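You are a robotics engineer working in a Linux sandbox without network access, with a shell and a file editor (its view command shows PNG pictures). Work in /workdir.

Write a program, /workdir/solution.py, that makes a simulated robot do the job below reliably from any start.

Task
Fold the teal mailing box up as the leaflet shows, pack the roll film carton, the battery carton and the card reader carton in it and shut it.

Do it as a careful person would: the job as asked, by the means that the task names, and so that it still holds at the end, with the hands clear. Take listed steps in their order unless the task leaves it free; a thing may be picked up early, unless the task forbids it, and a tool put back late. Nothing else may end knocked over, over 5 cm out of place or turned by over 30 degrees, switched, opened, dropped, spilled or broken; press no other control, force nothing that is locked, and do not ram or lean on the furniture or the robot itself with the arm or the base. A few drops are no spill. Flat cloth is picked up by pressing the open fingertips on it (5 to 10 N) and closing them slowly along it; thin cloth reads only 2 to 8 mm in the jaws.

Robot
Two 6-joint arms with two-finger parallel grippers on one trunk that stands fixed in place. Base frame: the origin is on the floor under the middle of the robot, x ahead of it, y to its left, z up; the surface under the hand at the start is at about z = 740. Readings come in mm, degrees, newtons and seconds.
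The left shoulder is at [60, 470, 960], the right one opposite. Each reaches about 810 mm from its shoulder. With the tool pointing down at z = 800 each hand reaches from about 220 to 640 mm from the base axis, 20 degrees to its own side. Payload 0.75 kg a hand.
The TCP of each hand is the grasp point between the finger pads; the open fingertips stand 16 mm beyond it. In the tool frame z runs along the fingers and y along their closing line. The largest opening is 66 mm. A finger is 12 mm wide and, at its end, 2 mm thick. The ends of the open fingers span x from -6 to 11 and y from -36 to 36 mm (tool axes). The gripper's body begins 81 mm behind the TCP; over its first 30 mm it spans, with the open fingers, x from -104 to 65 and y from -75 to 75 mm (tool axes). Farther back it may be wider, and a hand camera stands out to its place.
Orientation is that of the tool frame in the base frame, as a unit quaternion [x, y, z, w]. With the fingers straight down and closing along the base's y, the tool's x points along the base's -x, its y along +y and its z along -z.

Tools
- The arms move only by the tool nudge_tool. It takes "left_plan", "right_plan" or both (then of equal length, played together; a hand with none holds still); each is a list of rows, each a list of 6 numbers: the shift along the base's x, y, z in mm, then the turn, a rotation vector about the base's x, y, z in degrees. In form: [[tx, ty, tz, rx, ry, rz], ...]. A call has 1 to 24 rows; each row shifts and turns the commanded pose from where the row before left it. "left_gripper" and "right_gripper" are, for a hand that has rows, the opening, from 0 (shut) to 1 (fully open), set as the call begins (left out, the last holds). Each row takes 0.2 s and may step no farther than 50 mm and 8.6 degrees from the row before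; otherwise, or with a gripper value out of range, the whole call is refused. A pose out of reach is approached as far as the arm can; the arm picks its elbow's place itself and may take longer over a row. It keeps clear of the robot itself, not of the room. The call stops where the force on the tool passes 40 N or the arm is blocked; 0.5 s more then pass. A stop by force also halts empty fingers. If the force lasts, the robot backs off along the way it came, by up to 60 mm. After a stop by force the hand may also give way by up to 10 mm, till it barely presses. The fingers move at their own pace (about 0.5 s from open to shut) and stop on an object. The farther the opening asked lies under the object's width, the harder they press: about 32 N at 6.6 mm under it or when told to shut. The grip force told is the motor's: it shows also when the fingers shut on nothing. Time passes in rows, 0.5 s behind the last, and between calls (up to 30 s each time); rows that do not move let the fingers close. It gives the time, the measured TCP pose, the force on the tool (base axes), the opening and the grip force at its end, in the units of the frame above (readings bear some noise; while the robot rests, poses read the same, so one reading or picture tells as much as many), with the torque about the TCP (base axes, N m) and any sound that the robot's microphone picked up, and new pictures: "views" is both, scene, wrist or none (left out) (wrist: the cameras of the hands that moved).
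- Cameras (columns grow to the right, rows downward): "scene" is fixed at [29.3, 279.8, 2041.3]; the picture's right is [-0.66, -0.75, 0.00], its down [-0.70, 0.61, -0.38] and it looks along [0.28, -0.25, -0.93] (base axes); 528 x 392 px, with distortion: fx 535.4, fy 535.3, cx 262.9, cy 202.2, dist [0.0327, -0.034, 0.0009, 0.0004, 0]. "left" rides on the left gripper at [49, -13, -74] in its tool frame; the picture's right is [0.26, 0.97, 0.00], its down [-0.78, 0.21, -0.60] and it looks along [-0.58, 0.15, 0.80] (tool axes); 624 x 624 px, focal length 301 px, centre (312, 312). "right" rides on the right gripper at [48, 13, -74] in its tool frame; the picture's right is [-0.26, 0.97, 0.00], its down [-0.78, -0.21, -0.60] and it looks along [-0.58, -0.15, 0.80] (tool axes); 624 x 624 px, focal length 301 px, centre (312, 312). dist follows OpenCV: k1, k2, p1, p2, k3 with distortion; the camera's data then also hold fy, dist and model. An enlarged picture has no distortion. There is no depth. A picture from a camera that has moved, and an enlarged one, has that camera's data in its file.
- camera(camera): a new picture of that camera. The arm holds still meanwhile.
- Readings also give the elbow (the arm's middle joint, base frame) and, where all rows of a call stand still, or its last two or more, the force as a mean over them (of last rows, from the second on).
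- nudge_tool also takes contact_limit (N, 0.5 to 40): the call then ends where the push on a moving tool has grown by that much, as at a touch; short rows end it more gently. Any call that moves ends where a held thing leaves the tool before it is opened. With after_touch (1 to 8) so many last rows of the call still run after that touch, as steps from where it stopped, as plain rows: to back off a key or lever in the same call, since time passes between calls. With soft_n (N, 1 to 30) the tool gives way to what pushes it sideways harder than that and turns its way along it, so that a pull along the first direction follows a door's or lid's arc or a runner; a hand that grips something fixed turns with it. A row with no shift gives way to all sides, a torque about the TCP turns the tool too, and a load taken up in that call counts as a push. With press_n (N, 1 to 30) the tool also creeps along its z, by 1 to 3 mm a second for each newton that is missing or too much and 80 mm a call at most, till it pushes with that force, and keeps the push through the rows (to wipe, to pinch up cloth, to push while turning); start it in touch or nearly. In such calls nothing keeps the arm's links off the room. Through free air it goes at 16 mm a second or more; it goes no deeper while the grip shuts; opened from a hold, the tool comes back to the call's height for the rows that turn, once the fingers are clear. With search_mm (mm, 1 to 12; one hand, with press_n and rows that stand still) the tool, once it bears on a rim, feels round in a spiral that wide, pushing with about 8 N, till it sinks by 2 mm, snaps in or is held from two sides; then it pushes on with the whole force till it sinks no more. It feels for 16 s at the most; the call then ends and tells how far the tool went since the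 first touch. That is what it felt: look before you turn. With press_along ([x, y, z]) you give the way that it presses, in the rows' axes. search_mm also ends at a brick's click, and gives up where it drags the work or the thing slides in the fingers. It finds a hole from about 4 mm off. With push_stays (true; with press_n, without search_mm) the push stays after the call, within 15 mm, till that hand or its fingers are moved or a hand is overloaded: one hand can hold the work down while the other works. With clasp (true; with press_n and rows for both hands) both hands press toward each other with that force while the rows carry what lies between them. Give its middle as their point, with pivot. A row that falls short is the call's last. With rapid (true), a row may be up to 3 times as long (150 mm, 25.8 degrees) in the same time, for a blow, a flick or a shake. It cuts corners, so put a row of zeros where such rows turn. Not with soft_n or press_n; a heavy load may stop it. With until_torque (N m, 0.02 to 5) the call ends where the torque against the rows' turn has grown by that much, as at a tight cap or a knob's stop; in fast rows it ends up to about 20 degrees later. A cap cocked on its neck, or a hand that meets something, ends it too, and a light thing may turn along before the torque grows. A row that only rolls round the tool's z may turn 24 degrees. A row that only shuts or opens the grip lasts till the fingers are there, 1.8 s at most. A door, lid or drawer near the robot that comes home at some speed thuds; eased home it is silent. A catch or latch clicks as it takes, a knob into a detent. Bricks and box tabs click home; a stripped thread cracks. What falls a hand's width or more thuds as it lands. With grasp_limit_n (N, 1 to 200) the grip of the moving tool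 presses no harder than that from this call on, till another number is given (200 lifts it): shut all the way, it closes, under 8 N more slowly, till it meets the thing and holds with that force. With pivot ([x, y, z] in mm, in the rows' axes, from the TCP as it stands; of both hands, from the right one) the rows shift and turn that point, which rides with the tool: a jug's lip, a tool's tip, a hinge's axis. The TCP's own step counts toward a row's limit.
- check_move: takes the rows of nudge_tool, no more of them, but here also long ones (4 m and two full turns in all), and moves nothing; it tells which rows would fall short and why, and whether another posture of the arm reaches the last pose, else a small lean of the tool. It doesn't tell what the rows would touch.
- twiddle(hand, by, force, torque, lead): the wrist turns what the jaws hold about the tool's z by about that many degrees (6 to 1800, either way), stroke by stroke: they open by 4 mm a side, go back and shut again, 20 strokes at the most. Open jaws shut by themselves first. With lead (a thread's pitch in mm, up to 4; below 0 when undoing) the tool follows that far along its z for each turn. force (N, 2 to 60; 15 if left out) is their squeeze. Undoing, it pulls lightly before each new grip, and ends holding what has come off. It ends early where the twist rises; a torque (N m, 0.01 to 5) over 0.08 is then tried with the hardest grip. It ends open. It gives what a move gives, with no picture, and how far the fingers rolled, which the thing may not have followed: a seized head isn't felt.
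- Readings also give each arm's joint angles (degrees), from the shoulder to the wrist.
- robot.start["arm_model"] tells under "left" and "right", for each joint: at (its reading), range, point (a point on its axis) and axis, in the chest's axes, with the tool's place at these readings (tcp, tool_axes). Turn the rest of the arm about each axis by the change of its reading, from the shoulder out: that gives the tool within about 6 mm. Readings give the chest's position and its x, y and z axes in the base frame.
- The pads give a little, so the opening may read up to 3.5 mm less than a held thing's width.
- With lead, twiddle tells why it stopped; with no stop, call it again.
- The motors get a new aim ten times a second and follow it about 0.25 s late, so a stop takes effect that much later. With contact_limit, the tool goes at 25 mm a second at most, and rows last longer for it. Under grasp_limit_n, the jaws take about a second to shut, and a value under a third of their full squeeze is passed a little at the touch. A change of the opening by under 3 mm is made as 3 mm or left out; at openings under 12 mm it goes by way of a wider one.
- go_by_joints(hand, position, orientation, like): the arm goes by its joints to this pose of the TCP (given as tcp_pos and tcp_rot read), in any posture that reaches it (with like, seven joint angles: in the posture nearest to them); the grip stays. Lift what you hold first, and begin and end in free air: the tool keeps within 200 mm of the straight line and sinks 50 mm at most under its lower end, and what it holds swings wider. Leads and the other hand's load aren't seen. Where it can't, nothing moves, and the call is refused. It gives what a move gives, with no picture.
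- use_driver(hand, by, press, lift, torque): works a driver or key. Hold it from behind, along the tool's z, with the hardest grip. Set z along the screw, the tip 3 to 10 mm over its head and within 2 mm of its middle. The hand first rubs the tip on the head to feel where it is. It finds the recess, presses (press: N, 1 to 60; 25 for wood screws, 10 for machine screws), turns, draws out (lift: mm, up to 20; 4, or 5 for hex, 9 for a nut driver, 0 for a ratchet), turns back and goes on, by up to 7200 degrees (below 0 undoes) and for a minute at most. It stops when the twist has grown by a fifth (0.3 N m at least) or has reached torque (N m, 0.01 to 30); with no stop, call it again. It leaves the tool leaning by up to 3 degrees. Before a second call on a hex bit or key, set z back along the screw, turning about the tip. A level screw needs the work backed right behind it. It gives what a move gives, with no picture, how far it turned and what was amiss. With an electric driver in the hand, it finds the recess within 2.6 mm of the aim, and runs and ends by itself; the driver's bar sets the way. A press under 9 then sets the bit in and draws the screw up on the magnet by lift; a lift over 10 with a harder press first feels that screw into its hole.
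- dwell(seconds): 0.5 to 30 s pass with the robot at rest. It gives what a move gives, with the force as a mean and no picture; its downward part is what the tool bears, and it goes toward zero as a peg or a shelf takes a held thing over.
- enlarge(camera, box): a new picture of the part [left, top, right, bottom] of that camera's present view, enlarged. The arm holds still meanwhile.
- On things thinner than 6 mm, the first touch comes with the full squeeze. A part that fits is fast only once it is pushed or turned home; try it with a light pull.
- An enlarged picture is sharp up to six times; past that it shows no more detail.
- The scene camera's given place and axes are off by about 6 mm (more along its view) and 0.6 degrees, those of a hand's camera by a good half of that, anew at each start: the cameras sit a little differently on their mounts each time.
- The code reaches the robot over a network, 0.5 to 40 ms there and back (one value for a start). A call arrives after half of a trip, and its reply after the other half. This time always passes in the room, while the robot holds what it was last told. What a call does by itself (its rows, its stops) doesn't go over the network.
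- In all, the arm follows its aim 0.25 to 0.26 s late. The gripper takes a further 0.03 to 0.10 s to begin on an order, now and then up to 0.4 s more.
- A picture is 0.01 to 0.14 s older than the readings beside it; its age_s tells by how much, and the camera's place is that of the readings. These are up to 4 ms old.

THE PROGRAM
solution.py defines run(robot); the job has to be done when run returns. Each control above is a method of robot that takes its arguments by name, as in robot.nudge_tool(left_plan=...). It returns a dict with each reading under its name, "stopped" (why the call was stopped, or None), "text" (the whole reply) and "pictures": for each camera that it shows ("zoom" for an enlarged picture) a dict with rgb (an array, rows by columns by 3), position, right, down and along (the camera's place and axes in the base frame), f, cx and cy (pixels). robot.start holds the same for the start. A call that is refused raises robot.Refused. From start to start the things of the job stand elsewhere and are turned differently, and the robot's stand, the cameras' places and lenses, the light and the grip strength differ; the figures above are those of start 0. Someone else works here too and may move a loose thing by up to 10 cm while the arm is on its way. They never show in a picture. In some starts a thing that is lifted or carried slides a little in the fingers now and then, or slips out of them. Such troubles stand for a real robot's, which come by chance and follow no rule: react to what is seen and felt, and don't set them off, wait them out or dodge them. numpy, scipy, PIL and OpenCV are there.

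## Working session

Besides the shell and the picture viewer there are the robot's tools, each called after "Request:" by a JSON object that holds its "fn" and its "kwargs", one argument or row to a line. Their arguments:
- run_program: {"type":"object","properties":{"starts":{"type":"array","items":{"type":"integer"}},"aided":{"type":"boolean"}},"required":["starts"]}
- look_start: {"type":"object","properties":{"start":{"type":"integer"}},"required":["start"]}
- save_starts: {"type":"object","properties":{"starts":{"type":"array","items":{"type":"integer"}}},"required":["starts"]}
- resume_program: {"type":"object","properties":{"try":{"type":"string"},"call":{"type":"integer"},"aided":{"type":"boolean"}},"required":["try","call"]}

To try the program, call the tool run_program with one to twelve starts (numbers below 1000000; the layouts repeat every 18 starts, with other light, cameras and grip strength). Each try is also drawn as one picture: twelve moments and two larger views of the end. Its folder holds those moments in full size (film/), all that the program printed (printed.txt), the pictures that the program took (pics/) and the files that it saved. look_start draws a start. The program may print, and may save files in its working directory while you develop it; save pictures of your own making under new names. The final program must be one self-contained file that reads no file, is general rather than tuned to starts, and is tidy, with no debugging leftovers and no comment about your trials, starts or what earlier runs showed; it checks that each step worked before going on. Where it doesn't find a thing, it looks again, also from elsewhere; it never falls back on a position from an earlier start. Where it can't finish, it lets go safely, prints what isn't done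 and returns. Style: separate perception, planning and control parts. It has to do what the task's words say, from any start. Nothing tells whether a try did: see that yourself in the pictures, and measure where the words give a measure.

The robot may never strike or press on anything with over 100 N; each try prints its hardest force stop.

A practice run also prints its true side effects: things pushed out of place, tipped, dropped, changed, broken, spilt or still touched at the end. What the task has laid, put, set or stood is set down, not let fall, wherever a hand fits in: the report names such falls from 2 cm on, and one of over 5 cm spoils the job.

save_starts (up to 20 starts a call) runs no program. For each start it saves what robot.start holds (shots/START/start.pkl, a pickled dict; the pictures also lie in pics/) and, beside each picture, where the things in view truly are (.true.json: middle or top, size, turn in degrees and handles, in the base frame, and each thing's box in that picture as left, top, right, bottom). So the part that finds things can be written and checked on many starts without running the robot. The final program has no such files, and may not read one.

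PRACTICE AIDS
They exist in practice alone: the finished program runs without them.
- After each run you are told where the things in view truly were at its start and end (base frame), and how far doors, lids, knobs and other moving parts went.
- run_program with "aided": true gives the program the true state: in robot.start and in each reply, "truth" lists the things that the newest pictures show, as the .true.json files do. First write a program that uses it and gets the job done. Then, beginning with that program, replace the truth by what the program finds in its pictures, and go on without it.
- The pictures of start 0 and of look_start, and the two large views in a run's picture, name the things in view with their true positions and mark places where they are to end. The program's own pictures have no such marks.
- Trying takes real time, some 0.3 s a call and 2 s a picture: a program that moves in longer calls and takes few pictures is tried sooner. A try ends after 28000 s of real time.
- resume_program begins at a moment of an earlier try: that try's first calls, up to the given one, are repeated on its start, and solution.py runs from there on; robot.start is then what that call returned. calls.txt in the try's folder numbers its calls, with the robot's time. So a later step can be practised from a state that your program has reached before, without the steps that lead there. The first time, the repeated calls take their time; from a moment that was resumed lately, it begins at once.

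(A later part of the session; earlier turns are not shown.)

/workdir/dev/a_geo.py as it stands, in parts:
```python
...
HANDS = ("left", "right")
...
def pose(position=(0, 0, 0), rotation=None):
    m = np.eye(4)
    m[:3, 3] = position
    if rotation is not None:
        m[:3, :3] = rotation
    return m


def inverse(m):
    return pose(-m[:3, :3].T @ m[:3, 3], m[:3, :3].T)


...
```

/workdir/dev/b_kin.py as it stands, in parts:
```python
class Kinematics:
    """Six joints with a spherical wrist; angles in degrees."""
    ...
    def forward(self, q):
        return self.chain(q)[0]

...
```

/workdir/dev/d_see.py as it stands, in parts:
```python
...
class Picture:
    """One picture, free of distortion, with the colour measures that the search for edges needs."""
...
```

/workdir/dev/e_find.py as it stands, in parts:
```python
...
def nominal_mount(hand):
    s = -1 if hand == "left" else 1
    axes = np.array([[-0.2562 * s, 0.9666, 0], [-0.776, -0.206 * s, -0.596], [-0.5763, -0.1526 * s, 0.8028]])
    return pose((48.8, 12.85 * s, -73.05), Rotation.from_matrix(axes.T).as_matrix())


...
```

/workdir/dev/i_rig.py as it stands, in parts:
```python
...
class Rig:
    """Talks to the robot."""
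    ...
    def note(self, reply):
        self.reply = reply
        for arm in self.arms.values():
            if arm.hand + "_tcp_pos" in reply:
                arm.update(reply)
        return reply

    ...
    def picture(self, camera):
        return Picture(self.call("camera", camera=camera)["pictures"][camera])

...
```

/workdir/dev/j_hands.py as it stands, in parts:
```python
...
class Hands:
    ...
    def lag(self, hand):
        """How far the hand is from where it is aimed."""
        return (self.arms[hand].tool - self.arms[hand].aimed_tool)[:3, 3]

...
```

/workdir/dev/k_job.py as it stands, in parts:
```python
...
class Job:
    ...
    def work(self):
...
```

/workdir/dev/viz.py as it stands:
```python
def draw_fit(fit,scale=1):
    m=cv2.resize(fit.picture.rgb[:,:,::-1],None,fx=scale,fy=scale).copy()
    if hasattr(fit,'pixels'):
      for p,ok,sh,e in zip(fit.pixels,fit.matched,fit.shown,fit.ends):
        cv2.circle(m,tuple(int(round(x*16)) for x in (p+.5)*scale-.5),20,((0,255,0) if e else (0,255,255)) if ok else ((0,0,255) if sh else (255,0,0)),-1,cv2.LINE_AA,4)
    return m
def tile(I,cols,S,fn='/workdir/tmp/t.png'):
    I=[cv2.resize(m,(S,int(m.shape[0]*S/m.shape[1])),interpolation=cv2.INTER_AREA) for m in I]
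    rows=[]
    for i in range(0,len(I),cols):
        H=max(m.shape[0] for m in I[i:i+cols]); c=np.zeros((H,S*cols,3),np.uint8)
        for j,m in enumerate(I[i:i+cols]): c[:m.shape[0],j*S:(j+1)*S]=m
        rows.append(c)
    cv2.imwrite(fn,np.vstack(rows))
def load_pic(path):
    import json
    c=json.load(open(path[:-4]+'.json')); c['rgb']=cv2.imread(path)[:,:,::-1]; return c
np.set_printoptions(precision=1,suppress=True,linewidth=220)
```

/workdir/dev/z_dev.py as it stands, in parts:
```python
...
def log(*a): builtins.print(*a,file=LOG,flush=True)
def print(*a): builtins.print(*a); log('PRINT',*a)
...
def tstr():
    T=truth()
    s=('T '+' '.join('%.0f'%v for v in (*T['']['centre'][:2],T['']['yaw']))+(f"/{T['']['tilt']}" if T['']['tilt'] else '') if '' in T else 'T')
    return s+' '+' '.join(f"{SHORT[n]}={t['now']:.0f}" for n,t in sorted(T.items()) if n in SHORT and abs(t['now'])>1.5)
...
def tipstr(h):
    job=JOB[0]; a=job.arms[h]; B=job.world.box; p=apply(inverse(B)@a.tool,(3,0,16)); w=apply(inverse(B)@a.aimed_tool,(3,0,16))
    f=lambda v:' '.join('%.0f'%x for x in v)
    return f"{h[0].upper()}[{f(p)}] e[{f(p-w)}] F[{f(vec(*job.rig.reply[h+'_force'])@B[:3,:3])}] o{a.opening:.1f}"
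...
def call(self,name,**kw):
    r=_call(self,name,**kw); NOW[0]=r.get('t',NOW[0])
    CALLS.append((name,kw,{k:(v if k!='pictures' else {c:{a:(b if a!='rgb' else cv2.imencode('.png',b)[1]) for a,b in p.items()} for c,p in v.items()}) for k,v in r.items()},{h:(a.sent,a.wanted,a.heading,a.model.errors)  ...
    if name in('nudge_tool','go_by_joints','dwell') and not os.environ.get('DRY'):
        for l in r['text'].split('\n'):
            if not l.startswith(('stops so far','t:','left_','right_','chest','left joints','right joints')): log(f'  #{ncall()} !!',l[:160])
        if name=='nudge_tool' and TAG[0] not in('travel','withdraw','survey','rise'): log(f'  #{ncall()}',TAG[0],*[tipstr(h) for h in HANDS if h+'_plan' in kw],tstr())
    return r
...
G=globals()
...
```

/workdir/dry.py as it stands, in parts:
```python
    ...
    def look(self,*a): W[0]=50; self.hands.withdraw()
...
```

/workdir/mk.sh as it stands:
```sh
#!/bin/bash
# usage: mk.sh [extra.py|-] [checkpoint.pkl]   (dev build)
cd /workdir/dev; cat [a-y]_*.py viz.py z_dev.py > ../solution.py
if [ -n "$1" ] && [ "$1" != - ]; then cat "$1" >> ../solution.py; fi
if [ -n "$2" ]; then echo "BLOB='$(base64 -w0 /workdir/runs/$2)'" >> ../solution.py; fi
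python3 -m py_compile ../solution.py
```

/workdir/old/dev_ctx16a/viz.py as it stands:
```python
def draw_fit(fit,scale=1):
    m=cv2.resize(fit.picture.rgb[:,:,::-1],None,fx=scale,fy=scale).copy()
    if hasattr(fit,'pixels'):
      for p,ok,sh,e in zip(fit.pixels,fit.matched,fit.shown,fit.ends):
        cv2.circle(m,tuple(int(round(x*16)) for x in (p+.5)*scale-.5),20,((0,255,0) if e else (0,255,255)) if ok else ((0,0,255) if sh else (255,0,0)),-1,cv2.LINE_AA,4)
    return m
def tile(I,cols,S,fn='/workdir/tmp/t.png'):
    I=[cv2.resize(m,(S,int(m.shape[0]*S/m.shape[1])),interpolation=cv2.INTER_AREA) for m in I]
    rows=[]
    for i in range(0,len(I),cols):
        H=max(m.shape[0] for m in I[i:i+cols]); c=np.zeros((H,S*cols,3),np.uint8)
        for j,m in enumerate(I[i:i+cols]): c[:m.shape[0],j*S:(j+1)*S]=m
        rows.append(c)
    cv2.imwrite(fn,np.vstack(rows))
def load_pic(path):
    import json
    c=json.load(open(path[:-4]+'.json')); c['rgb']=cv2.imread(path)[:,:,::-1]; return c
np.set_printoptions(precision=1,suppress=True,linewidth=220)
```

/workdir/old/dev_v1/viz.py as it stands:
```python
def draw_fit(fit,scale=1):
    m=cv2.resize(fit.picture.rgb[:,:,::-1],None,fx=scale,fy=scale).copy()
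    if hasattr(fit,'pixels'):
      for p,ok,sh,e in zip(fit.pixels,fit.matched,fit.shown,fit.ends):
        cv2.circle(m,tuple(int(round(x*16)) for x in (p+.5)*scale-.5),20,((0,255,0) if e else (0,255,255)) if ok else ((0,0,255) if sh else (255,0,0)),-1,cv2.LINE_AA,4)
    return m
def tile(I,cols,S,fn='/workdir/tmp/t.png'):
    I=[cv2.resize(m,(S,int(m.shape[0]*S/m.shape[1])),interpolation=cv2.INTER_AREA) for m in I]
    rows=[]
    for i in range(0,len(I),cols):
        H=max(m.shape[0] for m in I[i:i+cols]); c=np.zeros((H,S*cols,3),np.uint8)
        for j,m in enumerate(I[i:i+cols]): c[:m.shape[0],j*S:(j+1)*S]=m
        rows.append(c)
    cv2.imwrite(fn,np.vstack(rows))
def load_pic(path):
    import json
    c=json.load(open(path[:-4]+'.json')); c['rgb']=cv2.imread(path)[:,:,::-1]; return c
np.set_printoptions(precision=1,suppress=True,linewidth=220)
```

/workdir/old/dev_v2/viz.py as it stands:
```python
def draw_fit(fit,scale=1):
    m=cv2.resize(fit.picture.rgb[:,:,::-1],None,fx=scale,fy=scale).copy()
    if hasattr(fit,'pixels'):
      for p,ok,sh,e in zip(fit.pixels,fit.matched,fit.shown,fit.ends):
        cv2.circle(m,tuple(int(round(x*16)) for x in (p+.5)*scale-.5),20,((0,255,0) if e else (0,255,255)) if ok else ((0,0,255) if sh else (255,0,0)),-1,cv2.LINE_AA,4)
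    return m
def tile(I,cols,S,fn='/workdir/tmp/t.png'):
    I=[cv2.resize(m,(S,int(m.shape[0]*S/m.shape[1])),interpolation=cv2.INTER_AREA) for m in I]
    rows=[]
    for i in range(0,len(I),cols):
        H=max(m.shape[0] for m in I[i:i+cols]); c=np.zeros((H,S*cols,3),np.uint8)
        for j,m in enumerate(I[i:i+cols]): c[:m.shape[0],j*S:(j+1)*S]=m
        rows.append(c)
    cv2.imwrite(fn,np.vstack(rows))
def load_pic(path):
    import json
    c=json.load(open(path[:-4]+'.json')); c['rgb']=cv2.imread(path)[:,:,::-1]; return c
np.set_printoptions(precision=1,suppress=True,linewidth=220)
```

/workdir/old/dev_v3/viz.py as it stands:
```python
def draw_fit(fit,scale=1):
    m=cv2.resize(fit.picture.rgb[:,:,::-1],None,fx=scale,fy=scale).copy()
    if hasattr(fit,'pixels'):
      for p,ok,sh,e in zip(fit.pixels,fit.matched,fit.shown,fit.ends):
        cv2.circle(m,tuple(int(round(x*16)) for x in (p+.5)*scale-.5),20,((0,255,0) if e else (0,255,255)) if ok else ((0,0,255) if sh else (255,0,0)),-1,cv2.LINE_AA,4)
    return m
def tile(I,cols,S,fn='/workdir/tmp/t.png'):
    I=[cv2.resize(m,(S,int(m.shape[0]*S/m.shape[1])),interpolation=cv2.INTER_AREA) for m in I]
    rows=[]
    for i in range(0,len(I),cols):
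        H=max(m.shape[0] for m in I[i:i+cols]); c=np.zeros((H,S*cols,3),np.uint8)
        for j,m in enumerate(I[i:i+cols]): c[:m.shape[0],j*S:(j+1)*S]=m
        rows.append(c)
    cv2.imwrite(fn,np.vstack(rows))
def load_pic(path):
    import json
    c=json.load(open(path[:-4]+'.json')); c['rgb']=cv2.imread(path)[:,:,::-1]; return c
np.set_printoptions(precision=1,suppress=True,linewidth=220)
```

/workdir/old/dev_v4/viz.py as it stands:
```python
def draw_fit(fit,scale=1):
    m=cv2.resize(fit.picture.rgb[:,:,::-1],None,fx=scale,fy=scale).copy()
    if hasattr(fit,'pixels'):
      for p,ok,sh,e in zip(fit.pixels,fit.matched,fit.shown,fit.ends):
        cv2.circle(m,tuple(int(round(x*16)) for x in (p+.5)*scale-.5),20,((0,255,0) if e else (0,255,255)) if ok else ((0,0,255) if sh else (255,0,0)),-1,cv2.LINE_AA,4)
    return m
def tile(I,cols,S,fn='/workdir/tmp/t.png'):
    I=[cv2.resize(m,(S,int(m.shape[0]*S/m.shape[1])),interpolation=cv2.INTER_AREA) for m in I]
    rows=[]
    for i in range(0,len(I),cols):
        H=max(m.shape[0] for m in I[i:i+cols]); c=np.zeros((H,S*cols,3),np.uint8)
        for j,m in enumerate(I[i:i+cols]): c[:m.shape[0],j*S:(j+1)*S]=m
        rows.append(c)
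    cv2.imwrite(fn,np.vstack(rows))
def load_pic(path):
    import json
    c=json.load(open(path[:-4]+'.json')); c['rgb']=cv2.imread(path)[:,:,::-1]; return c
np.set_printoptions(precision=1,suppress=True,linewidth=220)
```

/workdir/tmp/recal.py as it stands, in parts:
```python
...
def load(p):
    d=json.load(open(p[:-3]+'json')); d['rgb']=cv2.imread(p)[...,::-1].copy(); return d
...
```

```bash
cd /workdir && sed -n 85,96p dev/e_find.py; cat > tmp/mounts.py <<'E'
import sys,glob,pickle,json,re
src=''.join(open(f).read() for f in sorted(glob.glob('dev/[a-y]_*.py'))); exec(src)
np.set_printoptions(precision=1,suppress=True,linewidth=200)
for d in sorted(glob.glob('runs/08[14]_start*')+glob.glob('runs/077_start*')):
    C=pickle.load(open(d+'/log.pkl','rb')); mount={}
    for name,kw,r,_ in C[:25]:
        for h in HANDS:
            if h in r.get('pictures',{}) and h not in mount:
                p=dict(r['pictures'][h]); p['rgb']=cv2.imdecode(p['rgb'],1)
                told=pose(r[h+'_tcp_pos'],Rotation.from_quat(r[h+'_tcp_rot']).as_matrix()); mount[h]=inverse(nominal_mount(h))@inverse(told)@Picture(p).told_pose
    ck=pickle.load(open(sorted(glob.glob(d+'/ck/*.pkl'))[0],'rb'))
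    print(d[5:],'z%.1f'%ck['world']['box'][2,3],*[(mount[h][:3,3],ck['arms'][h]['errors'][6:9]) for h in HANDS])
E
python3 tmp/mounts.py | sed 's/array//g'
```

```text
            fit = max(rivals(fit, guesses, names), key=lambda rival: scores(rival, names).sum(), default=fit)
    return fit


def nominal_mount(hand):
    s = -1 if hand == "left" else 1
    axes = np.array([[-0.2562 * s, 0.9666, 0], [-0.776, -0.206 * s, -0.596], [-0.5763, -0.1526 * s, 0.8028]])
    return pose((48.8, 12.85 * s, -73.05), Rotation.from_matrix(axes.T).as_matrix())


class ArmModel:
    """How an arm and its camera truly stand for given joint readings."""
077_start31 z739.4 (([-0.1, -0.7,  0.1]), ([ 2.3, -1.4,  1.1])) (([-0.5,  0.1, -0.5]), ([-0.6,  2.6, -6.3]))
077_start54 z739.7 (([ 0.1, -0.6,  0.2]), ([-2. ,  1.5,  6.8])) (([-0.3, -0.3, -0.5]), ([-0.9,  2. , -3.2]))
077_start57 z739.2 (([0.1, 0. , 0.1]), ([-2.3,  0.2, -3.1])) (([-0.1, -0.2, -0.3]), ([-0. ,  3.3,  6.2]))
077_start59 z739.4 (([0.1, 0.5, 0.4]), ([-0.5,  2.5, -2.9])) (([0. , 0.7, 0.1]), ([-2.1, -0.3,  2.7]))
081_start60 z740.5 (([ 0.2, -0.8,  0.1]), ([-1.2,  0.7, -0.2])) (([-0. , -0.5, -0.2]), ([-3. ,  3.2, -7.7]))
081_start61 z738.8 (([-0. , -0.2, -0.3]), ([0.8, 0.3, 5.3])) (([-0.2, -0. , -0.5]), ([ 1.5, -0.2,  1. ]))
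081_start62 z739.1 (([ 0.7, -0.4,  0.3]), ([-0.2, -4.1,  7.3])) (([ 0.5,  0.1, -0.2]), ([0.8, 0.3, 1.1]))
081_start63 z739.7 (([-0.2, -0.5,  0. ]), ([ 3.2, -1.3, -1.9])) (([-0.7, -0.1, -0.3]), ([-3.1,  3.8, -2.3]))
081_start64 z738.5 (([-0.3, -0.4, -0. ]), ([ 3.6, -0.8, -5.5])) (([-0.7,  0.1, -0.3]), ([-0.2, -4.4, -7.1]))
081_start65 z738.9 (([ 0.2, -0.3,  0.4]), ([-4. , -0.1,  6.1])) (([ 0.3, -0.1, -0.5]), ([0.9, 0.8, 2.5]))
081_start66 z739.8 (([-0.4,  0.2,  0.9]), ([-0.4, -0.5,  1.3])) (([0.5, 0.6, 0.3]), ([ 0.2, -2.3,  0.6]))
081_start67 z739.4 (([ 0.4, -0.1,  0.4]), ([5.8, 1.9, 1.2])) (([0.7, 0.2, 0.1]), ([-1. , -1.4, -1.5]))
081_start68 z739.4 (([-0.8, -0.1,  0.1]), ([-0.2, -1.9, -5.5])) (([-0.2,  0.4,  0.1]), ([2.9, 0.5, 3.2]))
081_start69 z737.8 (([0.4, 0. , 1. ]), ([3.3, 2.3, 4.3])) (([0.4, 0.5, 0.4]), ([-4.7, -1.5, -2.7]))
081_start70 z738.7 (([ 0.7, -0.2,  0.3]), ([-0.6,  4.1, -5.2])) (([ 0.6, -0.3, -0.5]), ([ 1.3, -0.1,  0.4]))
081_start71 z739.2 (([-0.6, -0.2,  0.1]), ([ 0.9,  0.5, -4.6])) (([-0.4,  0.5, -0.1]), ([ 1.9,  2.5, -0.5]))
084_start73 z739.7 (([-0.5, -0.9,  0.1]), ([-0.5, -1.4,  1. ])) (([-0.3,  0. , -0.1]), ([-1.9,  0.1, -1.2]))
084_start76 z738.6 (([ 0.7, -0.6,  0.1]), ([ 1. , -1.4, -1.8])) (([ 0.6, -0.3, -0.3]), ([ 1.4,  3.8, -5.6]))
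084_start77 z739.5 (([-0.1, -0.2, -0.3]), ([ 1.8, -2.6,  8.7])) (([-0.3, -0.2, -0.4]), ([ 2.4, -1.2, -0.5]))
084_start80 z739.2 (([-0.5, -0.3,  0.2]), ([-0.6, -5.3,  3.8])) (([0.1, 0.6, 0.3]), ([-0.3, -0.5,  4.5]))
```

```bash
cd /workdir && sed -n 354,366p runs/083_start77/calls.txt | tr '\n' ';'; echo; sed -n 354,372p runs/085_start77/calls.txt | tr '\n' ';'; head -c 600 runs/085_start77/calls.txt | tail -c 100; python3 -c "
from PIL import Image
print(Image.open('runs/083_start77/film/10_914s.png').size)"
```

```text
354 790.7 s enlarge;355 795.5 s nudge_tool;356 795.6 s enlarge;357 797.5 s nudge_tool;358 798.5 s nudge_tool;359 799.4 s nudge_tool;360 803.6 s nudge_tool;361 804.5 s nudge_tool;362 806.2 s nudge_tool;363 807.4 s nudge_tool;364 810.6 s nudge_tool;365 810.6 s enlarge;366 816.6 s nudge_tool;
354 790.7 s enlarge;355 791.6 s go_by_joints;356 792.3 s go_by_joints;357 792.3 s enlarge;358 797.0 s nudge_tool;359 797.1 s enlarge;360 799.5 s nudge_tool;361 799.6 s camera;362 799.7 s enlarge;363 800.6 s nudge_tool;364 800.6 s camera;365 800.7 s enlarge;366 801.7 s nudge_tool;367 801.7 s camera;368 801.8 s enlarge;369 806.1 s nudge_tool;370 807.0 s nudge_tool;371 808.7 s nudge_tool;372 809.9 s nudge_tool;l
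26 76.6 s nudge_tool
27 77.5 s nudge_tool
28 78.8 s nudge_tool
29 84.0 s nudge_tool
30 84.1 s enla(640, 400)
```

View /workdir/runs/083_start77/film/10_914s.png

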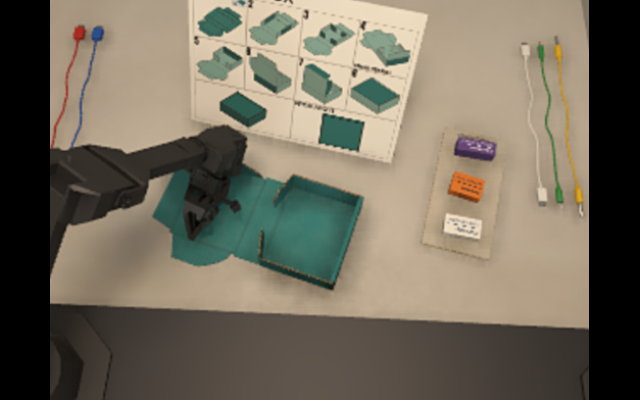

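```bash
cd /workdir && cat > tmp/x_77b.py <<'E'
def main(job):
    job.rig.call('dwell',seconds=0.5)
    for h,a in job.arms.items():
        builtins.print(h,'lag before',job.hands.lag(h),a.readings-a.wanted)
    _c=Rig.call
    job.eyes.look()
    G['STOP']=lambda job,what: what.startswith('folding') or job.tries[what]>2
    job.work()
    
E
./mk.sh /workdir/tmp/x_77b.py 084_start77/ck/333.pkl; python3 - <<'E'
import pickle,numpy as np
np.set_printoptions(precision=2,suppress=True)
C=pickle.load(open('/workdir/runs/084_start77/log.pkl','rb'))
for i in range(326,334): print(i+1,C[i][0],C[i][2].get('left_tcp_pos'),C[i][2].get('left_joint angles'))
E
```

```text
327 enlarge None None
328 nudge_tool [300.8, 475.2, 998.1] [-2.1, -20.9, 0.0, 123.1, 1.0, 78.1, 3.2]
329 nudge_tool [300.5, 475.3, 998.1] [-2.1, -20.9, 0.0, 123.2, 1.0, 78.1, 3.2]
330 nudge_tool [300.3, 475.2, 998.1] [-2.1, -20.9, 0.0, 123.2, 1.0, 78.1, 3.2]
331 nudge_tool [300.2, 475.2, 998.1] [-2.1, -21.0, 0.0, 123.2, 1.0, 78.2, 3.2]
332 nudge_tool [299.9, 475.3, 998.3] [-2.1, -21.0, 0.0, 123.2, 1.0, 78.2, 3.3]
333 enlarge None None
334 nudge_tool [304.3, 292.9, 773.7] [44.0, 18.4, 0.0, 130.6, -21.8, 35.1, 143.0]
```

Request:
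{"fn": "resume_program", "kwargs": {
  "try": "083_start77",
  "call": 354,
  "aided": true
}}

```text
start 77: the program ran to its end; ended at 829 s after 21 calls; force stops 0; side effects: none; picture: runs/086_start77/film.png
truly, at the start (base frame, mm): teal mailing box middle [352.0, 77.0, 741.0], turned -2.0 degrees; roll film carton middle [536.0, -252.0, 762.0], turned 82.0 degrees; teal mailing box inside top [352.0, 79.0, 743.0], turned -2.0 degrees; battery carton middle [453.0, -230.0, 759.0], turned 73.0 degrees; card reader carton middle [369.0, -217.0, 758.0], turned 81.0 degrees; teal mailing box back wall middle [356.0, 176.0, 741.0], turned to -0.0 degrees (shut 90.0, open 0.0); teal mailing box left side middle [239.0, 82.0, 741.0], turned to -0.0 degrees (shut 90.0, open 0.0); teal mailing box left back ear middle [243.0, 180.0, 741.0], turned to 0.0 degrees (shut 90.0, open 0.0); teal mailing box front wall middle [348.0, -21.0, 741.0], turned to -0.0 degrees (shut 90.0, open 0.0); teal mailing box right side middle [465.0, 73.0, 741.0], turned to -0.0 degrees (shut 90.0, open 0.0); teal mailing box right back ear middle [469.0, 170.0, 741.0], turned to 0.0 degrees (shut 90.0, open 0.0); teal mailing box wall top middle [347.0, -51.0, 741.0], turned to -0.0 degrees (shut 90.0, open 0.0); teal mailing box lid middle [360.0, 269.0, 741.0], turned to 0.0 degrees (shut 90.0, open 0.0); teal mailing box left front ear middle [235.0, -15.0, 741.0], turned to -0.0 degrees (shut 90.0, open 0.0); teal mailing box right front ear middle [461.0, -25.0, 741.0], turned to -0.0 degrees (shut 90.0, open 0.0); teal mailing box left lid wing middle [258.0, 276.0, 741.0], turned to 0.0 degrees (shut 90.0, open 0.0)
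truly, at the end (base frame, mm): teal mailing box middle [344.0, 59.0, 742.0], turned -21.0 degrees; roll film carton middle [536.0, -252.0, 762.0], turned 82.0 degrees; teal mailing box inside top [345.0, 60.0, 743.0], turned -21.0 degrees; battery carton middle [453.0, -230.0, 759.0], turned 73.0 degrees; card reader carton middle [369.0, -217.0, 758.0], turned 81.0 degrees; yellow plug middle [439.0, -451.0, 747.0], turned -90.0 degrees; green plug middle [447.0, -414.0, 746.0], turned -90.0 degrees; blue plug middle [449.0, 560.0, 746.0], turned -90.0 degrees; white plug middle [450.0, -380.0, 745.0], turned -90.0 degrees; red plug middle [449.0, 600.0, 746.0], turned -90.0 degrees; teal mailing box left lid wing middle [319.0, 276.0, 748.0], turned to 19.9 degrees (shut 90.0, open 0.0); teal mailing box lid flap middle [444.0, 320.0, 742.0], turned to 0.5 degrees (shut 90.0, open 0.0); teal mailing box lid middle [412.0, 237.0, 742.0], turned to 0.0 degrees (shut 90.0, open 0.0); mail order work board middle [453.0, -233.0, 744.0], turned 78.0 degrees; teal mailing box left back ear middle [316.0, 152.0, 768.0], turned to 72.8 degrees (shut 90.0, open 0.0); teal mailing box right lid wing middle [490.0, 211.0, 761.0], turned to 90.2 degrees (shut 90.0, open 0.0)
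truly, parts that move: teal mailing box back wall turns from 90 (shut) to 0 (open) degrees: -0 at the start, -0.2 to -0 on the way, -0 at the end; teal mailing box left side turns from 90 (shut) to 0 (open) degrees: -0 at the start, -0 to 89 on the way, 89 at the end; teal mailing box left back ear turns from 90 (shut) to 0 (open) degrees: 0 at the start, 0 to 72.9 on the way, 72.8 at the end; teal mailing box front wall turns from 90 (shut) to 0 (open) degrees: -0 at the start, -0 to 89.6 on the way, 89.5 at the end; teal mailing box right side turns from 90 (shut) to 0 (open) degrees: -0 at the start, -0 to 89 on the way, 89 at the end; teal mailing box right back ear turns from 90 (shut) to 0 (open) degrees: 0 at the start, 0 to 72.8 on the way, 72.8 at the end; teal mailing box wall top turns from 90 (shut) to 0 (open) degrees: -0 at the start, -0 to 83.2 on the way, 81.7 at the end; teal mailing box lid turns from 90 (shut) to 0 (open) degrees: 0 at the start, 0 to 0.1 on the way, 0 at the end
left lag before [-0.7 -0.2  4.2] [ 0.1 -0.1 -0.8 -0.1  1.2  0.2]
right lag before [0.5 1.1 2.1] [ 0.4 -0.  -0.4 -0.1  0.4  0.4]
```

```bash
cd /workdir && cut -c1-150 runs/086_start77/log.txt | grep -E "shove|press|pinch|lift|fit"; cat > tmp/x_77c.py <<'E'
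def main(job):
    r=job.rig.robot.start; job.rig.note(r)
    builtins.print(tipstr('left'), r['left_tcp_pos'], r['left_joint angles'], r['left_gripper_force'])
    job.rig.picture('left')
    job.rig.call('dwell',seconds=1)
    builtins.print(tipstr('left'),tstr())
E
./mk.sh /workdir/tmp/x_77c.py 084_start77/ck/333.pkl
```

```text
  #335 fit 0.86 as 0.03 box [345.4  62.5] -18.6 front=86 top=87 inner=93 sideL=88 earFL=90 earBL=73 sideR=90 wingR=91 earFR=90 earBR=74 | T 341 58 -19
== #335 t=792 real=3 lifting the left wing 1
  #338 shove L[-94 210 7] e[2 0 3] F[-6 2 2] o52.8 T 343 58 -21 inner=96 earBL=73 earFL=90 sideL=89 earBR=73 wingR=90 sideR=89
  #339 press L[-97 211 3] e[-0 1 -0] F[-8 3 14] o52.5 T 343 58 -21 inner=96 earBL=73 earFL=90 sideL=89 earBR=73 wingR=90 sideR=89
  #340 pinch L[-96 211 3] e[-0 1 -0] F[-10 1 17] o51.3 T 344 58 -21 inner=96 earBL=73 earFL=90 sideL=89 earBR=73 wingR=90 sideR=89
  #341 lift L[-81 210 21] e[2 -0 -1] F[-13 3 16] o40.9 T 352 54 -21 inner=96 earBL=73 earFL=90 wingL=49 sideL=89 earBR=73 wingR=90 sideR=89
  #346 fit 0.86 as 0.03 box [357.  58.] -20.7 front=86 top=87 inner=93 sideL=88 wingL=20 earFL=90 earBL=74 sideR=90 wingR=91 earFR=90 earBR=73 | T 353
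  #354 fit 0.86 as 0.03 box [348.3  62.9] -20.3 front=86 top=87 inner=93 sideL=88 wingL=20 earFL=90 earBL=74 sideR=90 wingR=91 earFR=90 earBR=73 | T 3
end real s 53 t 829.1 {'lifting the left wing': 1, 'folding the left wing': 1}
```

Request:
{"fn": "resume_program", "kwargs": {
  "try": "083_start77",
  "call": 358,
  "aided": true
}}

```text
start 77: the program ran to its end; ended at 800 s after 2 calls; force stops 0; side effects: order box lid is still touched; picture: runs/087_start77/film.png
truly, at the start (base frame, mm): teal mailing box middle [352.0, 77.0, 741.0], turned -2.0 degrees; roll film carton middle [536.0, -252.0, 762.0], turned 82.0 degrees; teal mailing box inside top [352.0, 79.0, 743.0], turned -2.0 degrees; battery carton middle [453.0, -230.0, 759.0], turned 73.0 degrees; card reader carton middle [369.0, -217.0, 758.0], turned 81.0 degrees; teal mailing box back wall middle [356.0, 176.0, 741.0], turned to -0.0 degrees (shut 90.0, open 0.0); teal mailing box left side middle [239.0, 82.0, 741.0], turned to -0.0 degrees (shut 90.0, open 0.0); teal mailing box left back ear middle [243.0, 180.0, 741.0], turned to 0.0 degrees (shut 90.0, open 0.0); teal mailing box front wall middle [348.0, -21.0, 741.0], turned to -0.0 degrees (shut 90.0, open 0.0); teal mailing box right side middle [465.0, 73.0, 741.0], turned to -0.0 degrees (shut 90.0, open 0.0); teal mailing box right back ear middle [469.0, 170.0, 741.0], turned to 0.0 degrees (shut 90.0, open 0.0); teal mailing box wall top middle [347.0, -51.0, 741.0], turned to -0.0 degrees (shut 90.0, open 0.0); teal mailing box lid middle [360.0, 269.0, 741.0], turned to 0.0 degrees (shut 90.0, open 0.0); teal mailing box left front ear middle [235.0, -15.0, 741.0], turned to -0.0 degrees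 (shut 90.0, open 0.0); teal mailing box right front ear middle [461.0, -25.0, 741.0], turned to -0.0 degrees (shut 90.0, open 0.0); teal mailing box left lid wing middle [258.0, 276.0, 741.0], turned to 0.0 degrees (shut 90.0, open 0.0)
truly, at the end (base frame, mm): teal mailing box middle [343.0, 57.0, 742.0], turned -21.0 degrees; roll film carton middle [536.0, -252.0, 762.0], turned 82.0 degrees; teal mailing box inside top [344.0, 59.0, 743.0], turned -21.0 degrees; battery carton middle [453.0, -230.0, 759.0], turned 73.0 degrees; card reader carton middle [369.0, -217.0, 758.0], turned 81.0 degrees; teal mailing box left lid wing middle [317.0, 275.0, 742.0], turned to 0.5 degrees (shut 90.0, open 0.0); teal mailing box lid middle [411.0, 236.0, 741.0], turned to 0.0 degrees (shut 90.0, open 0.0); teal mailing box lid flap middle [442.0, 319.0, 742.0], turned to 0.5 degrees (shut 90.0, open 0.0); teal mailing box left back ear middle [315.0, 150.0, 768.0], turned to 72.9 degrees (shut 90.0, open 0.0); teal mailing box back wall middle [378.0, 149.0, 742.0], turned to -0.0 degrees (shut 90.0, open 0.0); teal mailing box right lid wing middle [489.0, 210.0, 761.0], turned to 90.3 degrees (shut 90.0, open 0.0); teal mailing box right back ear middle [426.0, 108.0, 769.0], turned to 72.8 degrees (shut 90.0, open 0.0); teal mailing box left side middle [262.0, 88.0, 768.0], turned to 89.0 degrees (shut 90.0, open 0.0); teal mailing box right side middle [425.0, 27.0, 768.0], turned to 89.0 degrees (shut 90.0, open 0.0); teal mailing box inner wall middle [320.0, -3.0, 769.0], turned to 95.9 degrees (shut 90.0, open 0.0); yellow plug middle [439.0, -451.0, 747.0], turned -90.0 degrees
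truly, parts that move: teal mailing box back wall turns from 90 (shut) to 0 (open) degrees: -0 at the start, -0 to -0 on the way, -0 at the end; teal mailing box left side turns from 90 (shut) to 0 (open) degrees: -0 at the start, -0 to 89 on the way, 89 at the end; teal mailing box left back ear turns from 90 (shut) to 0 (open) degrees: 0 at the start, 0 to 72.9 on the way, 72.9 at the end; teal mailing box front wall turns from 90 (shut) to 0 (open) degrees: -0 at the start, -0 to -0 on the way, -0 at the end; teal mailing box right side turns from 90 (shut) to 0 (open) degrees: -0 at the start, -0 to 89 on the way, 89 at the end; teal mailing box right back ear turns from 90 (shut) to 0 (open) degrees: 0 at the start, 0 to 72.8 on the way, 72.8 at the end; teal mailing box wall top turns from 90 (shut) to 0 (open) degrees: -0 at the start, -0 to -0 on the way, -0 at the end; teal mailing box lid turns from 90 (shut) to 0 (open) degrees: 0 at the start, 0 to 0.1 on the way, 0 at the end
L[-94 212 3] e[82 -172 -238] F[-8 1 15] o52.5 [320.5, 288.7, 758.7] [41.7, 23.5, 0.0, 125.5, -18.5, 36.5, 137.6] 0.0
L[-93 212 3] e[82 -172 -238] F[-9 1 14] o52.2 T 343 57 -21 inner=96 earBL=73 sideL=89 earBR=73 wingR=90 sideR=89
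```

```bash
cd /workdir && ls runs/087_start77/pics; python3 - <<'E'
import cv2,glob
exec(open('dev/viz.py').read())
L=[cv2.resize(cv2.imread(p)[200:420,180:480],None,fx=3,fy=3) for p in (glob.glob('runs/087_start77/pics/*_left.png')[0],'runs/085_start77/pics/413_left.png')]
tile(L,2,900,'tmp/t.png')
E
```

```text
409_left.json
409_left.pngTraceback (most recent call last):
  File "<stdin>", line 2, in <module>
  File "<string>", line 18, in <module>
NameError: name 'np' is not defined
```

View /workdir/tmp/t.png

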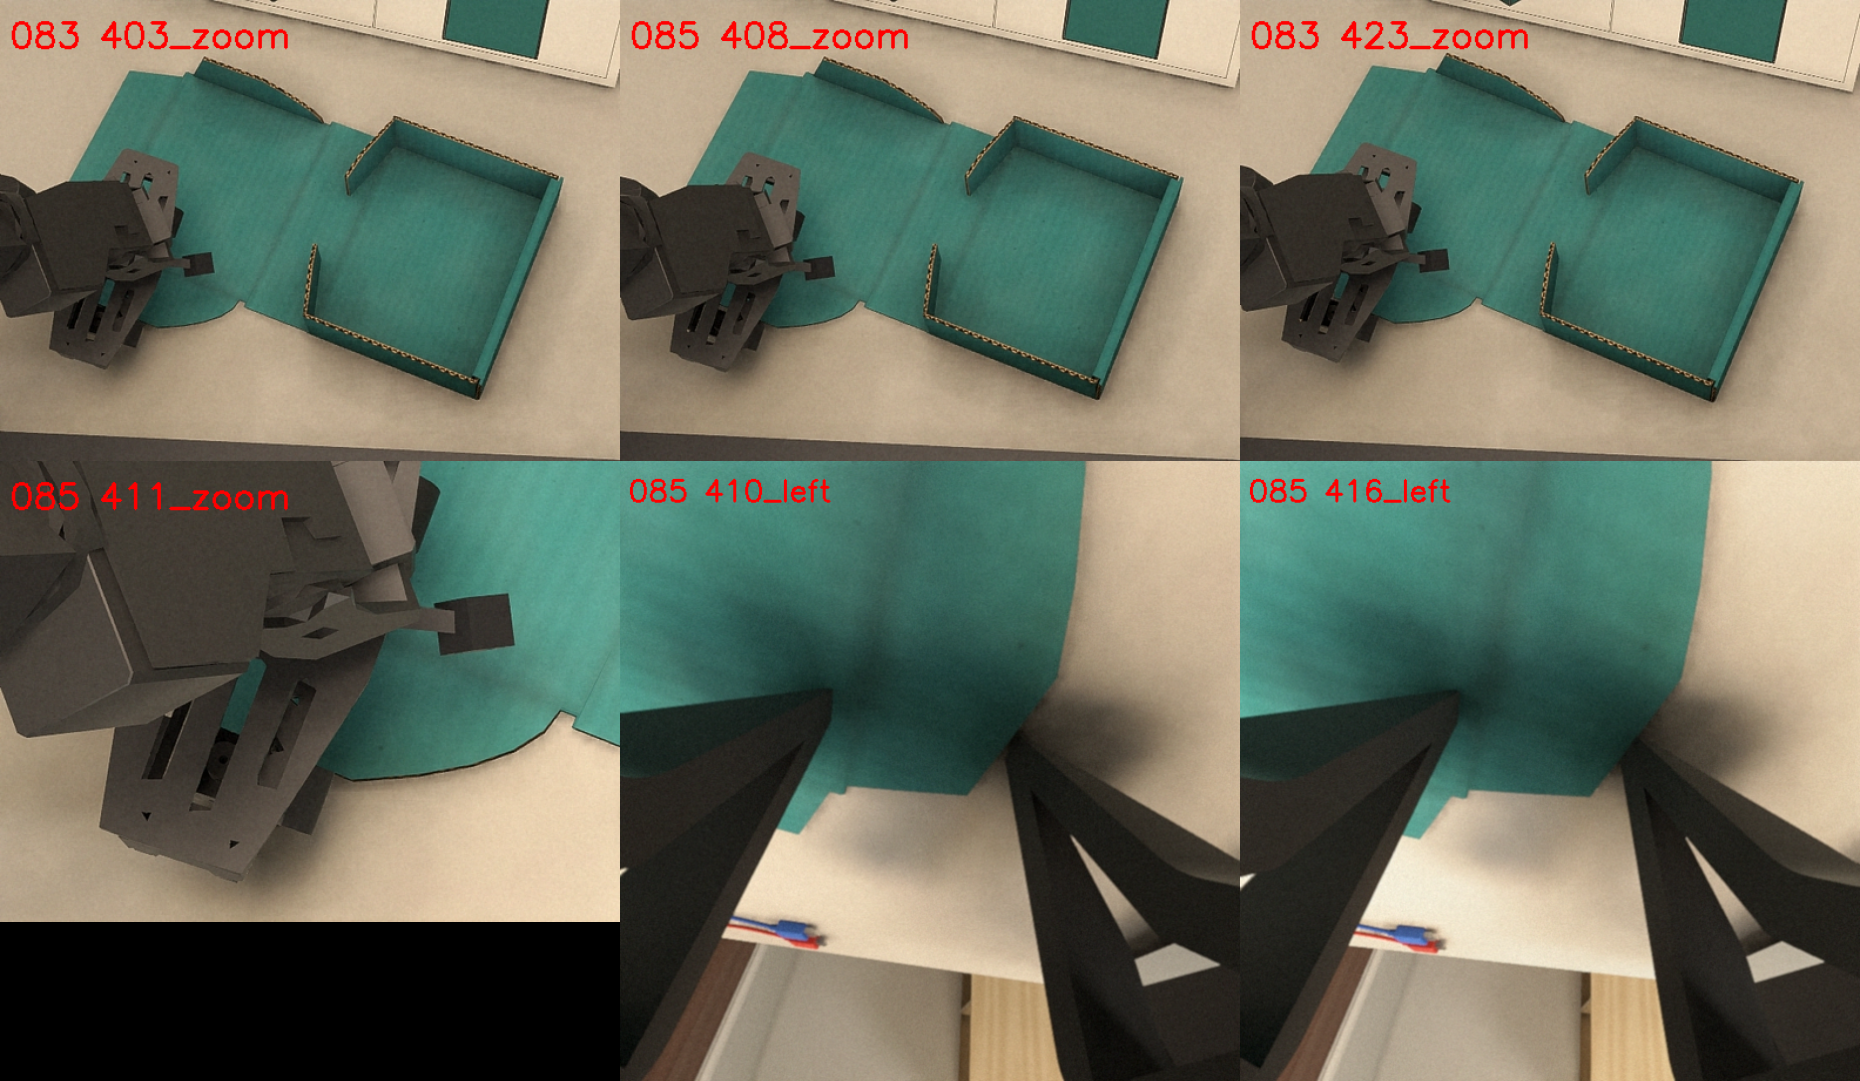

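```bash
cd /workdir && python3 - <<'E'
import cv2,glob,numpy as np
exec(open('dev/viz.py').read())
L=[cv2.resize(cv2.imread(p)[200:420,180:480],None,fx=3,fy=3) for p in (glob.glob('runs/087_start77/pics/*_left.png')[0],'runs/085_start77/pics/413_left.png')]
tile(L,2,800,'tmp/t.png')
E
cat > tmp/drift.py <<'E'
import sys,glob,pickle,json,re
src=''.join(open(f).read() for f in sorted(glob.glob('dev/[a-y]_*.py'))); exec(src)
for d in sorted(sum((glob.glob('runs/'+g) for g in sys.argv[1:]),[])):
    out={h:[] for h in HANDS}
    for f in sorted(glob.glob(d+'/ck/*.pkl')):
        ck=pickle.load(open(f,'rb'))
        for h,a in ck['arms'].items():
            K=Kinematics(h); lag=(K.forward(a['readings'])-K.forward(a['wanted']))[:3,3]; out[h].append('%.0f'%lag[2])
    print(d[5:],*[h[0]+' '+' '.join(v) for h,v in out.items()],sep='\n   ')
E
python3 tmp/drift.py '081_*' '084_*' | sed 's/-0/0/g'
```

```text
081_start60
   l 1 1 1 -1 0 1 0 2 2 0 0 1 -1 1 2 0 1 1 1 0 1 0 -1 0 0 0 -1 -1 0 0 0 -1 -1 0 1 -2 1 1 2 3 3 0
   r 2 1 0 -1 0 0 2 1 1 1 2 2 2 1 2 2 3 4 4 0 1 2 2 0 2 1 1 1 0 -1 -1 -1 1 1 1 0 0 0 1 0 1 -2
081_start61
   l 5 1 0 1 1 0 0 -2 -2 -1 -2 0 0 0 1 -1 0 -1 1 1 1 1 1 1 1 0 0 1 -1 -1 2 2 0 0 0 -1 -2 -3 0 0 1 1 2 1 1 -1 1 5 6 7 0
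   r -1 1 -1 0 -2 1 1 0 1 0 0 0 1 1 3 -1 0 0 3 2 1 1 2 1 1 -1 0 1 1 0 0 0 3 -1 -1 0 0 2 0 0 -1 0 1 1 1 0 1 0 0 0 -2
081_start62
   l 5 1 0 0 0 0 0 0 0 1 -1 -1 0 0 0 0 -1 -1 -1 -1 -1 -1 -2 -1 -1 -2 -1 0 -1 0 0 0 0 -1 -1 1 0 1 1 1 6 7 7 2
   r 0 1 0 0 -2 0 1 1 1 1 -1 1 0 -1 0 -1 -1 0 -1 -1 0 -1 0 -1 -1 -1 0 0 0 -2 -1 -1 0 0 0 0 1 0 0 0 1 1 -1 -1
081_start63
   l 1 1 0 0 1 1 0 0 1 1 0 0 0 0 0 1 2 2 1 1 2 1 1 1 1 0 0 1 0 -1 -1 0 1 0 1 1 2 3 7 7 8 0
   r -1 -1 -1 -1 -3 1 -2 -1 1 1 0 1 0 0 2 1 1 0 0 0 2 0 -1 0 0 0 0 0 0 0 0 -1 1 0 0 0 1 0 -1 -1 1 -1
081_start64
   l 4 0 0 0 2 0 0 -1 -1 0 -1 0 0 -1 0 0 -1 1 0 0 1 1 2 1 1 0 0 0 0 0 0 0 0 1 0 1 5 6 6 0
   r 1 1 -1 -4 0 1 1 0 1 1 1 0 1 1 1 2 1 0 1 1 1 1 0 1 1 0 1 1 1 0 1 1 0 0 1 0 1 0 1 1
081_start65
   l 1 2 0 1 -1 1 2 1 1 0 0 3 0 -1 1 1 1 0 1 1 0 2 2 2 1 1 1 1 2 3 3 0 0 -1 -1 -1 -1 0 4 5 6 0
   r 1 1 1 -1 2 3 3 2 1 2 2 1 2 3 4 3 3 3 5 3 4 4 3 3 1 2 2 3 3 4 4 0 0 1 1 1 0 -1 1 0 2 -1
081_start66
   l 0 0 1 -1 1 0 1 0 0 0 0 0 0 1 2 0 0 0 0 0 1 1 1 1 0 0 0 0 0 0 0 0 0 0 0 0 1 1 1 1 1 0 1 -1 -3 -4 -4 -4 1
   r 1 1 1 0 0 1 1 0 0 1 1 1 1 1 2 1 1 2 0 2 1 1 1 2 2 1 0 -2 2 2 1 0 1 0 1 1 0 1 2 1 2 2 2 1 1 1 2 1 0
081_start67
   l 1 1 2 1 2 1 0 0 2 1 1 -1 1 0 1 1 2 2 0 0 0 0 0 0 0 0 1 1 1 1 1 1 1 2 1 2 2 3 3 1
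   r 2 2 -2 0 -1 1 1 -1 -3 1 0 1 1 0 1 1 0 0 0 0 1 2 1 1 0 0 0 0 0 0 0 1 0 1 1 1 1 1 0 -1
081_start68
   l 2 -2 -1 2 1 2 1 0 -2 -1 -1 0 0 0 0 1 -1 -1 0 2 1 0 -1 1 1 1 1 0 0 0 0 0 -1 0 -2 -1 0 0 0 0 1 0 -1 -1 0 1 -1
   r 2 -1 0 -2 -4 1 1 1 -3 1 1 0 -1 0 -2 -1 -1 -2 2 -1 -2 0 -1 1 -1 -1 -1 -3 -1 0 1 -1 0 -1 -2 0 -1 0 1 1 0 -1 -1 1 -2 -1 -2
081_start69
   l 0 -1 0 0 -3 0 0 -2 -2 1 0 -1 0 1 0 2 1 -1 -1 -1 2 -1 -2 -4 -1 -1 -1 0 1 1 1 0 1 1 -1 -2 -2 2 2 2 2 -2 1 -1 0 1 1 -1
   r -1 -1 0 2 0 1 1 0 1 1 -3 -3 0 -1 -1 0 -1 -2 0 -2 0 -2 -4 -4 -2 -1 -3 -1 1 0 0 1 -2 1 0 -1 -1 -1 1 -3 0 -1 0 0 -2 -1 1 0
081_start70
   l 0 -1 0 0 -1 -1 -1 -1 0 -1 -1 -2 -1 -1 -2 -3 -2 0 0 1 0 0 1 1 0 0 0 0 0 0 2 1 2 2 1 1 1 6 7 8 1
   r 2 1 1 2 3 2 2 2 2 1 2 2 2 3 2 3 4 1 1 1 1 0 -2 2 2 2 2 2 3 2 1 2 4 2 2 2 1 2 2 2 1
081_start71
   l 6 1 1 1 -2 3 1 1 0 0 -1 -1 0 1 0 1 -1 -2 0 -1 0 -4 -2 -3 -3 0 -1 -1 -1 -1 -4 -4 -2 -2 -3 -3 -1 -1 -3 3 4 0 -2 -3 0
   r 1 1 -1 0 -1 2 0 1 1 2 1 -1 0 0 2 -1 0 0 1 0 0 0 -1 -3 0 0 1 1 0 -2 -1 1 0 -1 0 -1 2 -1 0 0 -1 1 0 2 -2
084_start73
   l 1 2 1 0 1 1 1 0 0 1 -1 0 1 0 0 1 0 0 0 0 0 0 0 0 1 1 1 0 -1 -1
   r 1 1 0 1 1 0 -2 2 1 1 2 1 1 1 1 2 2 3 2 3 0 -2 2 2 0 0 -1 0 0 1
084_start76
   l 1 1 1 -2 -1 -1 0 0 -1 -1 -2 0 -1 -1 -3 -2 0 -2 -2 -1 -3 -3 -4 -2 -3 -3 -3 -3 -2 -4 -1
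   r 1 2 1 0 1 0 1 0 0 1 1 1 0 0 2 1 0 0 1 0 0 1 -1 -3 0 -1 -1 1 -1 -1 0
084_start77
   l 1 2 1 1 1 1 -1 1 0 1 0 1 1 2 2 1 1 0 1 1 1 1 -2 0 1 -1 0 1 0 0 0
   r 1 2 2 0 2 -1 -1 -3 0 2 1 1 2 2 2 1 1 2 2 1 2 3 2 1 1 1 2 2 2 1 3
084_start80
   l 5 3 2 0 1 -1 0 2 3 -1 2 0 2 0 2 0 0 -2 0 0 0 -1 1 2 0 2 3 2 2 1 1 1 2 -3 -2 1 1 2
   r 0 2 0 1 2 2 1 -1 -3 2 1 2 1 2 1 1 2 0 1 0 -1 0 1 1 1 -1 1 2 2 3 1 -1 1 0 1 2 0 -1
```

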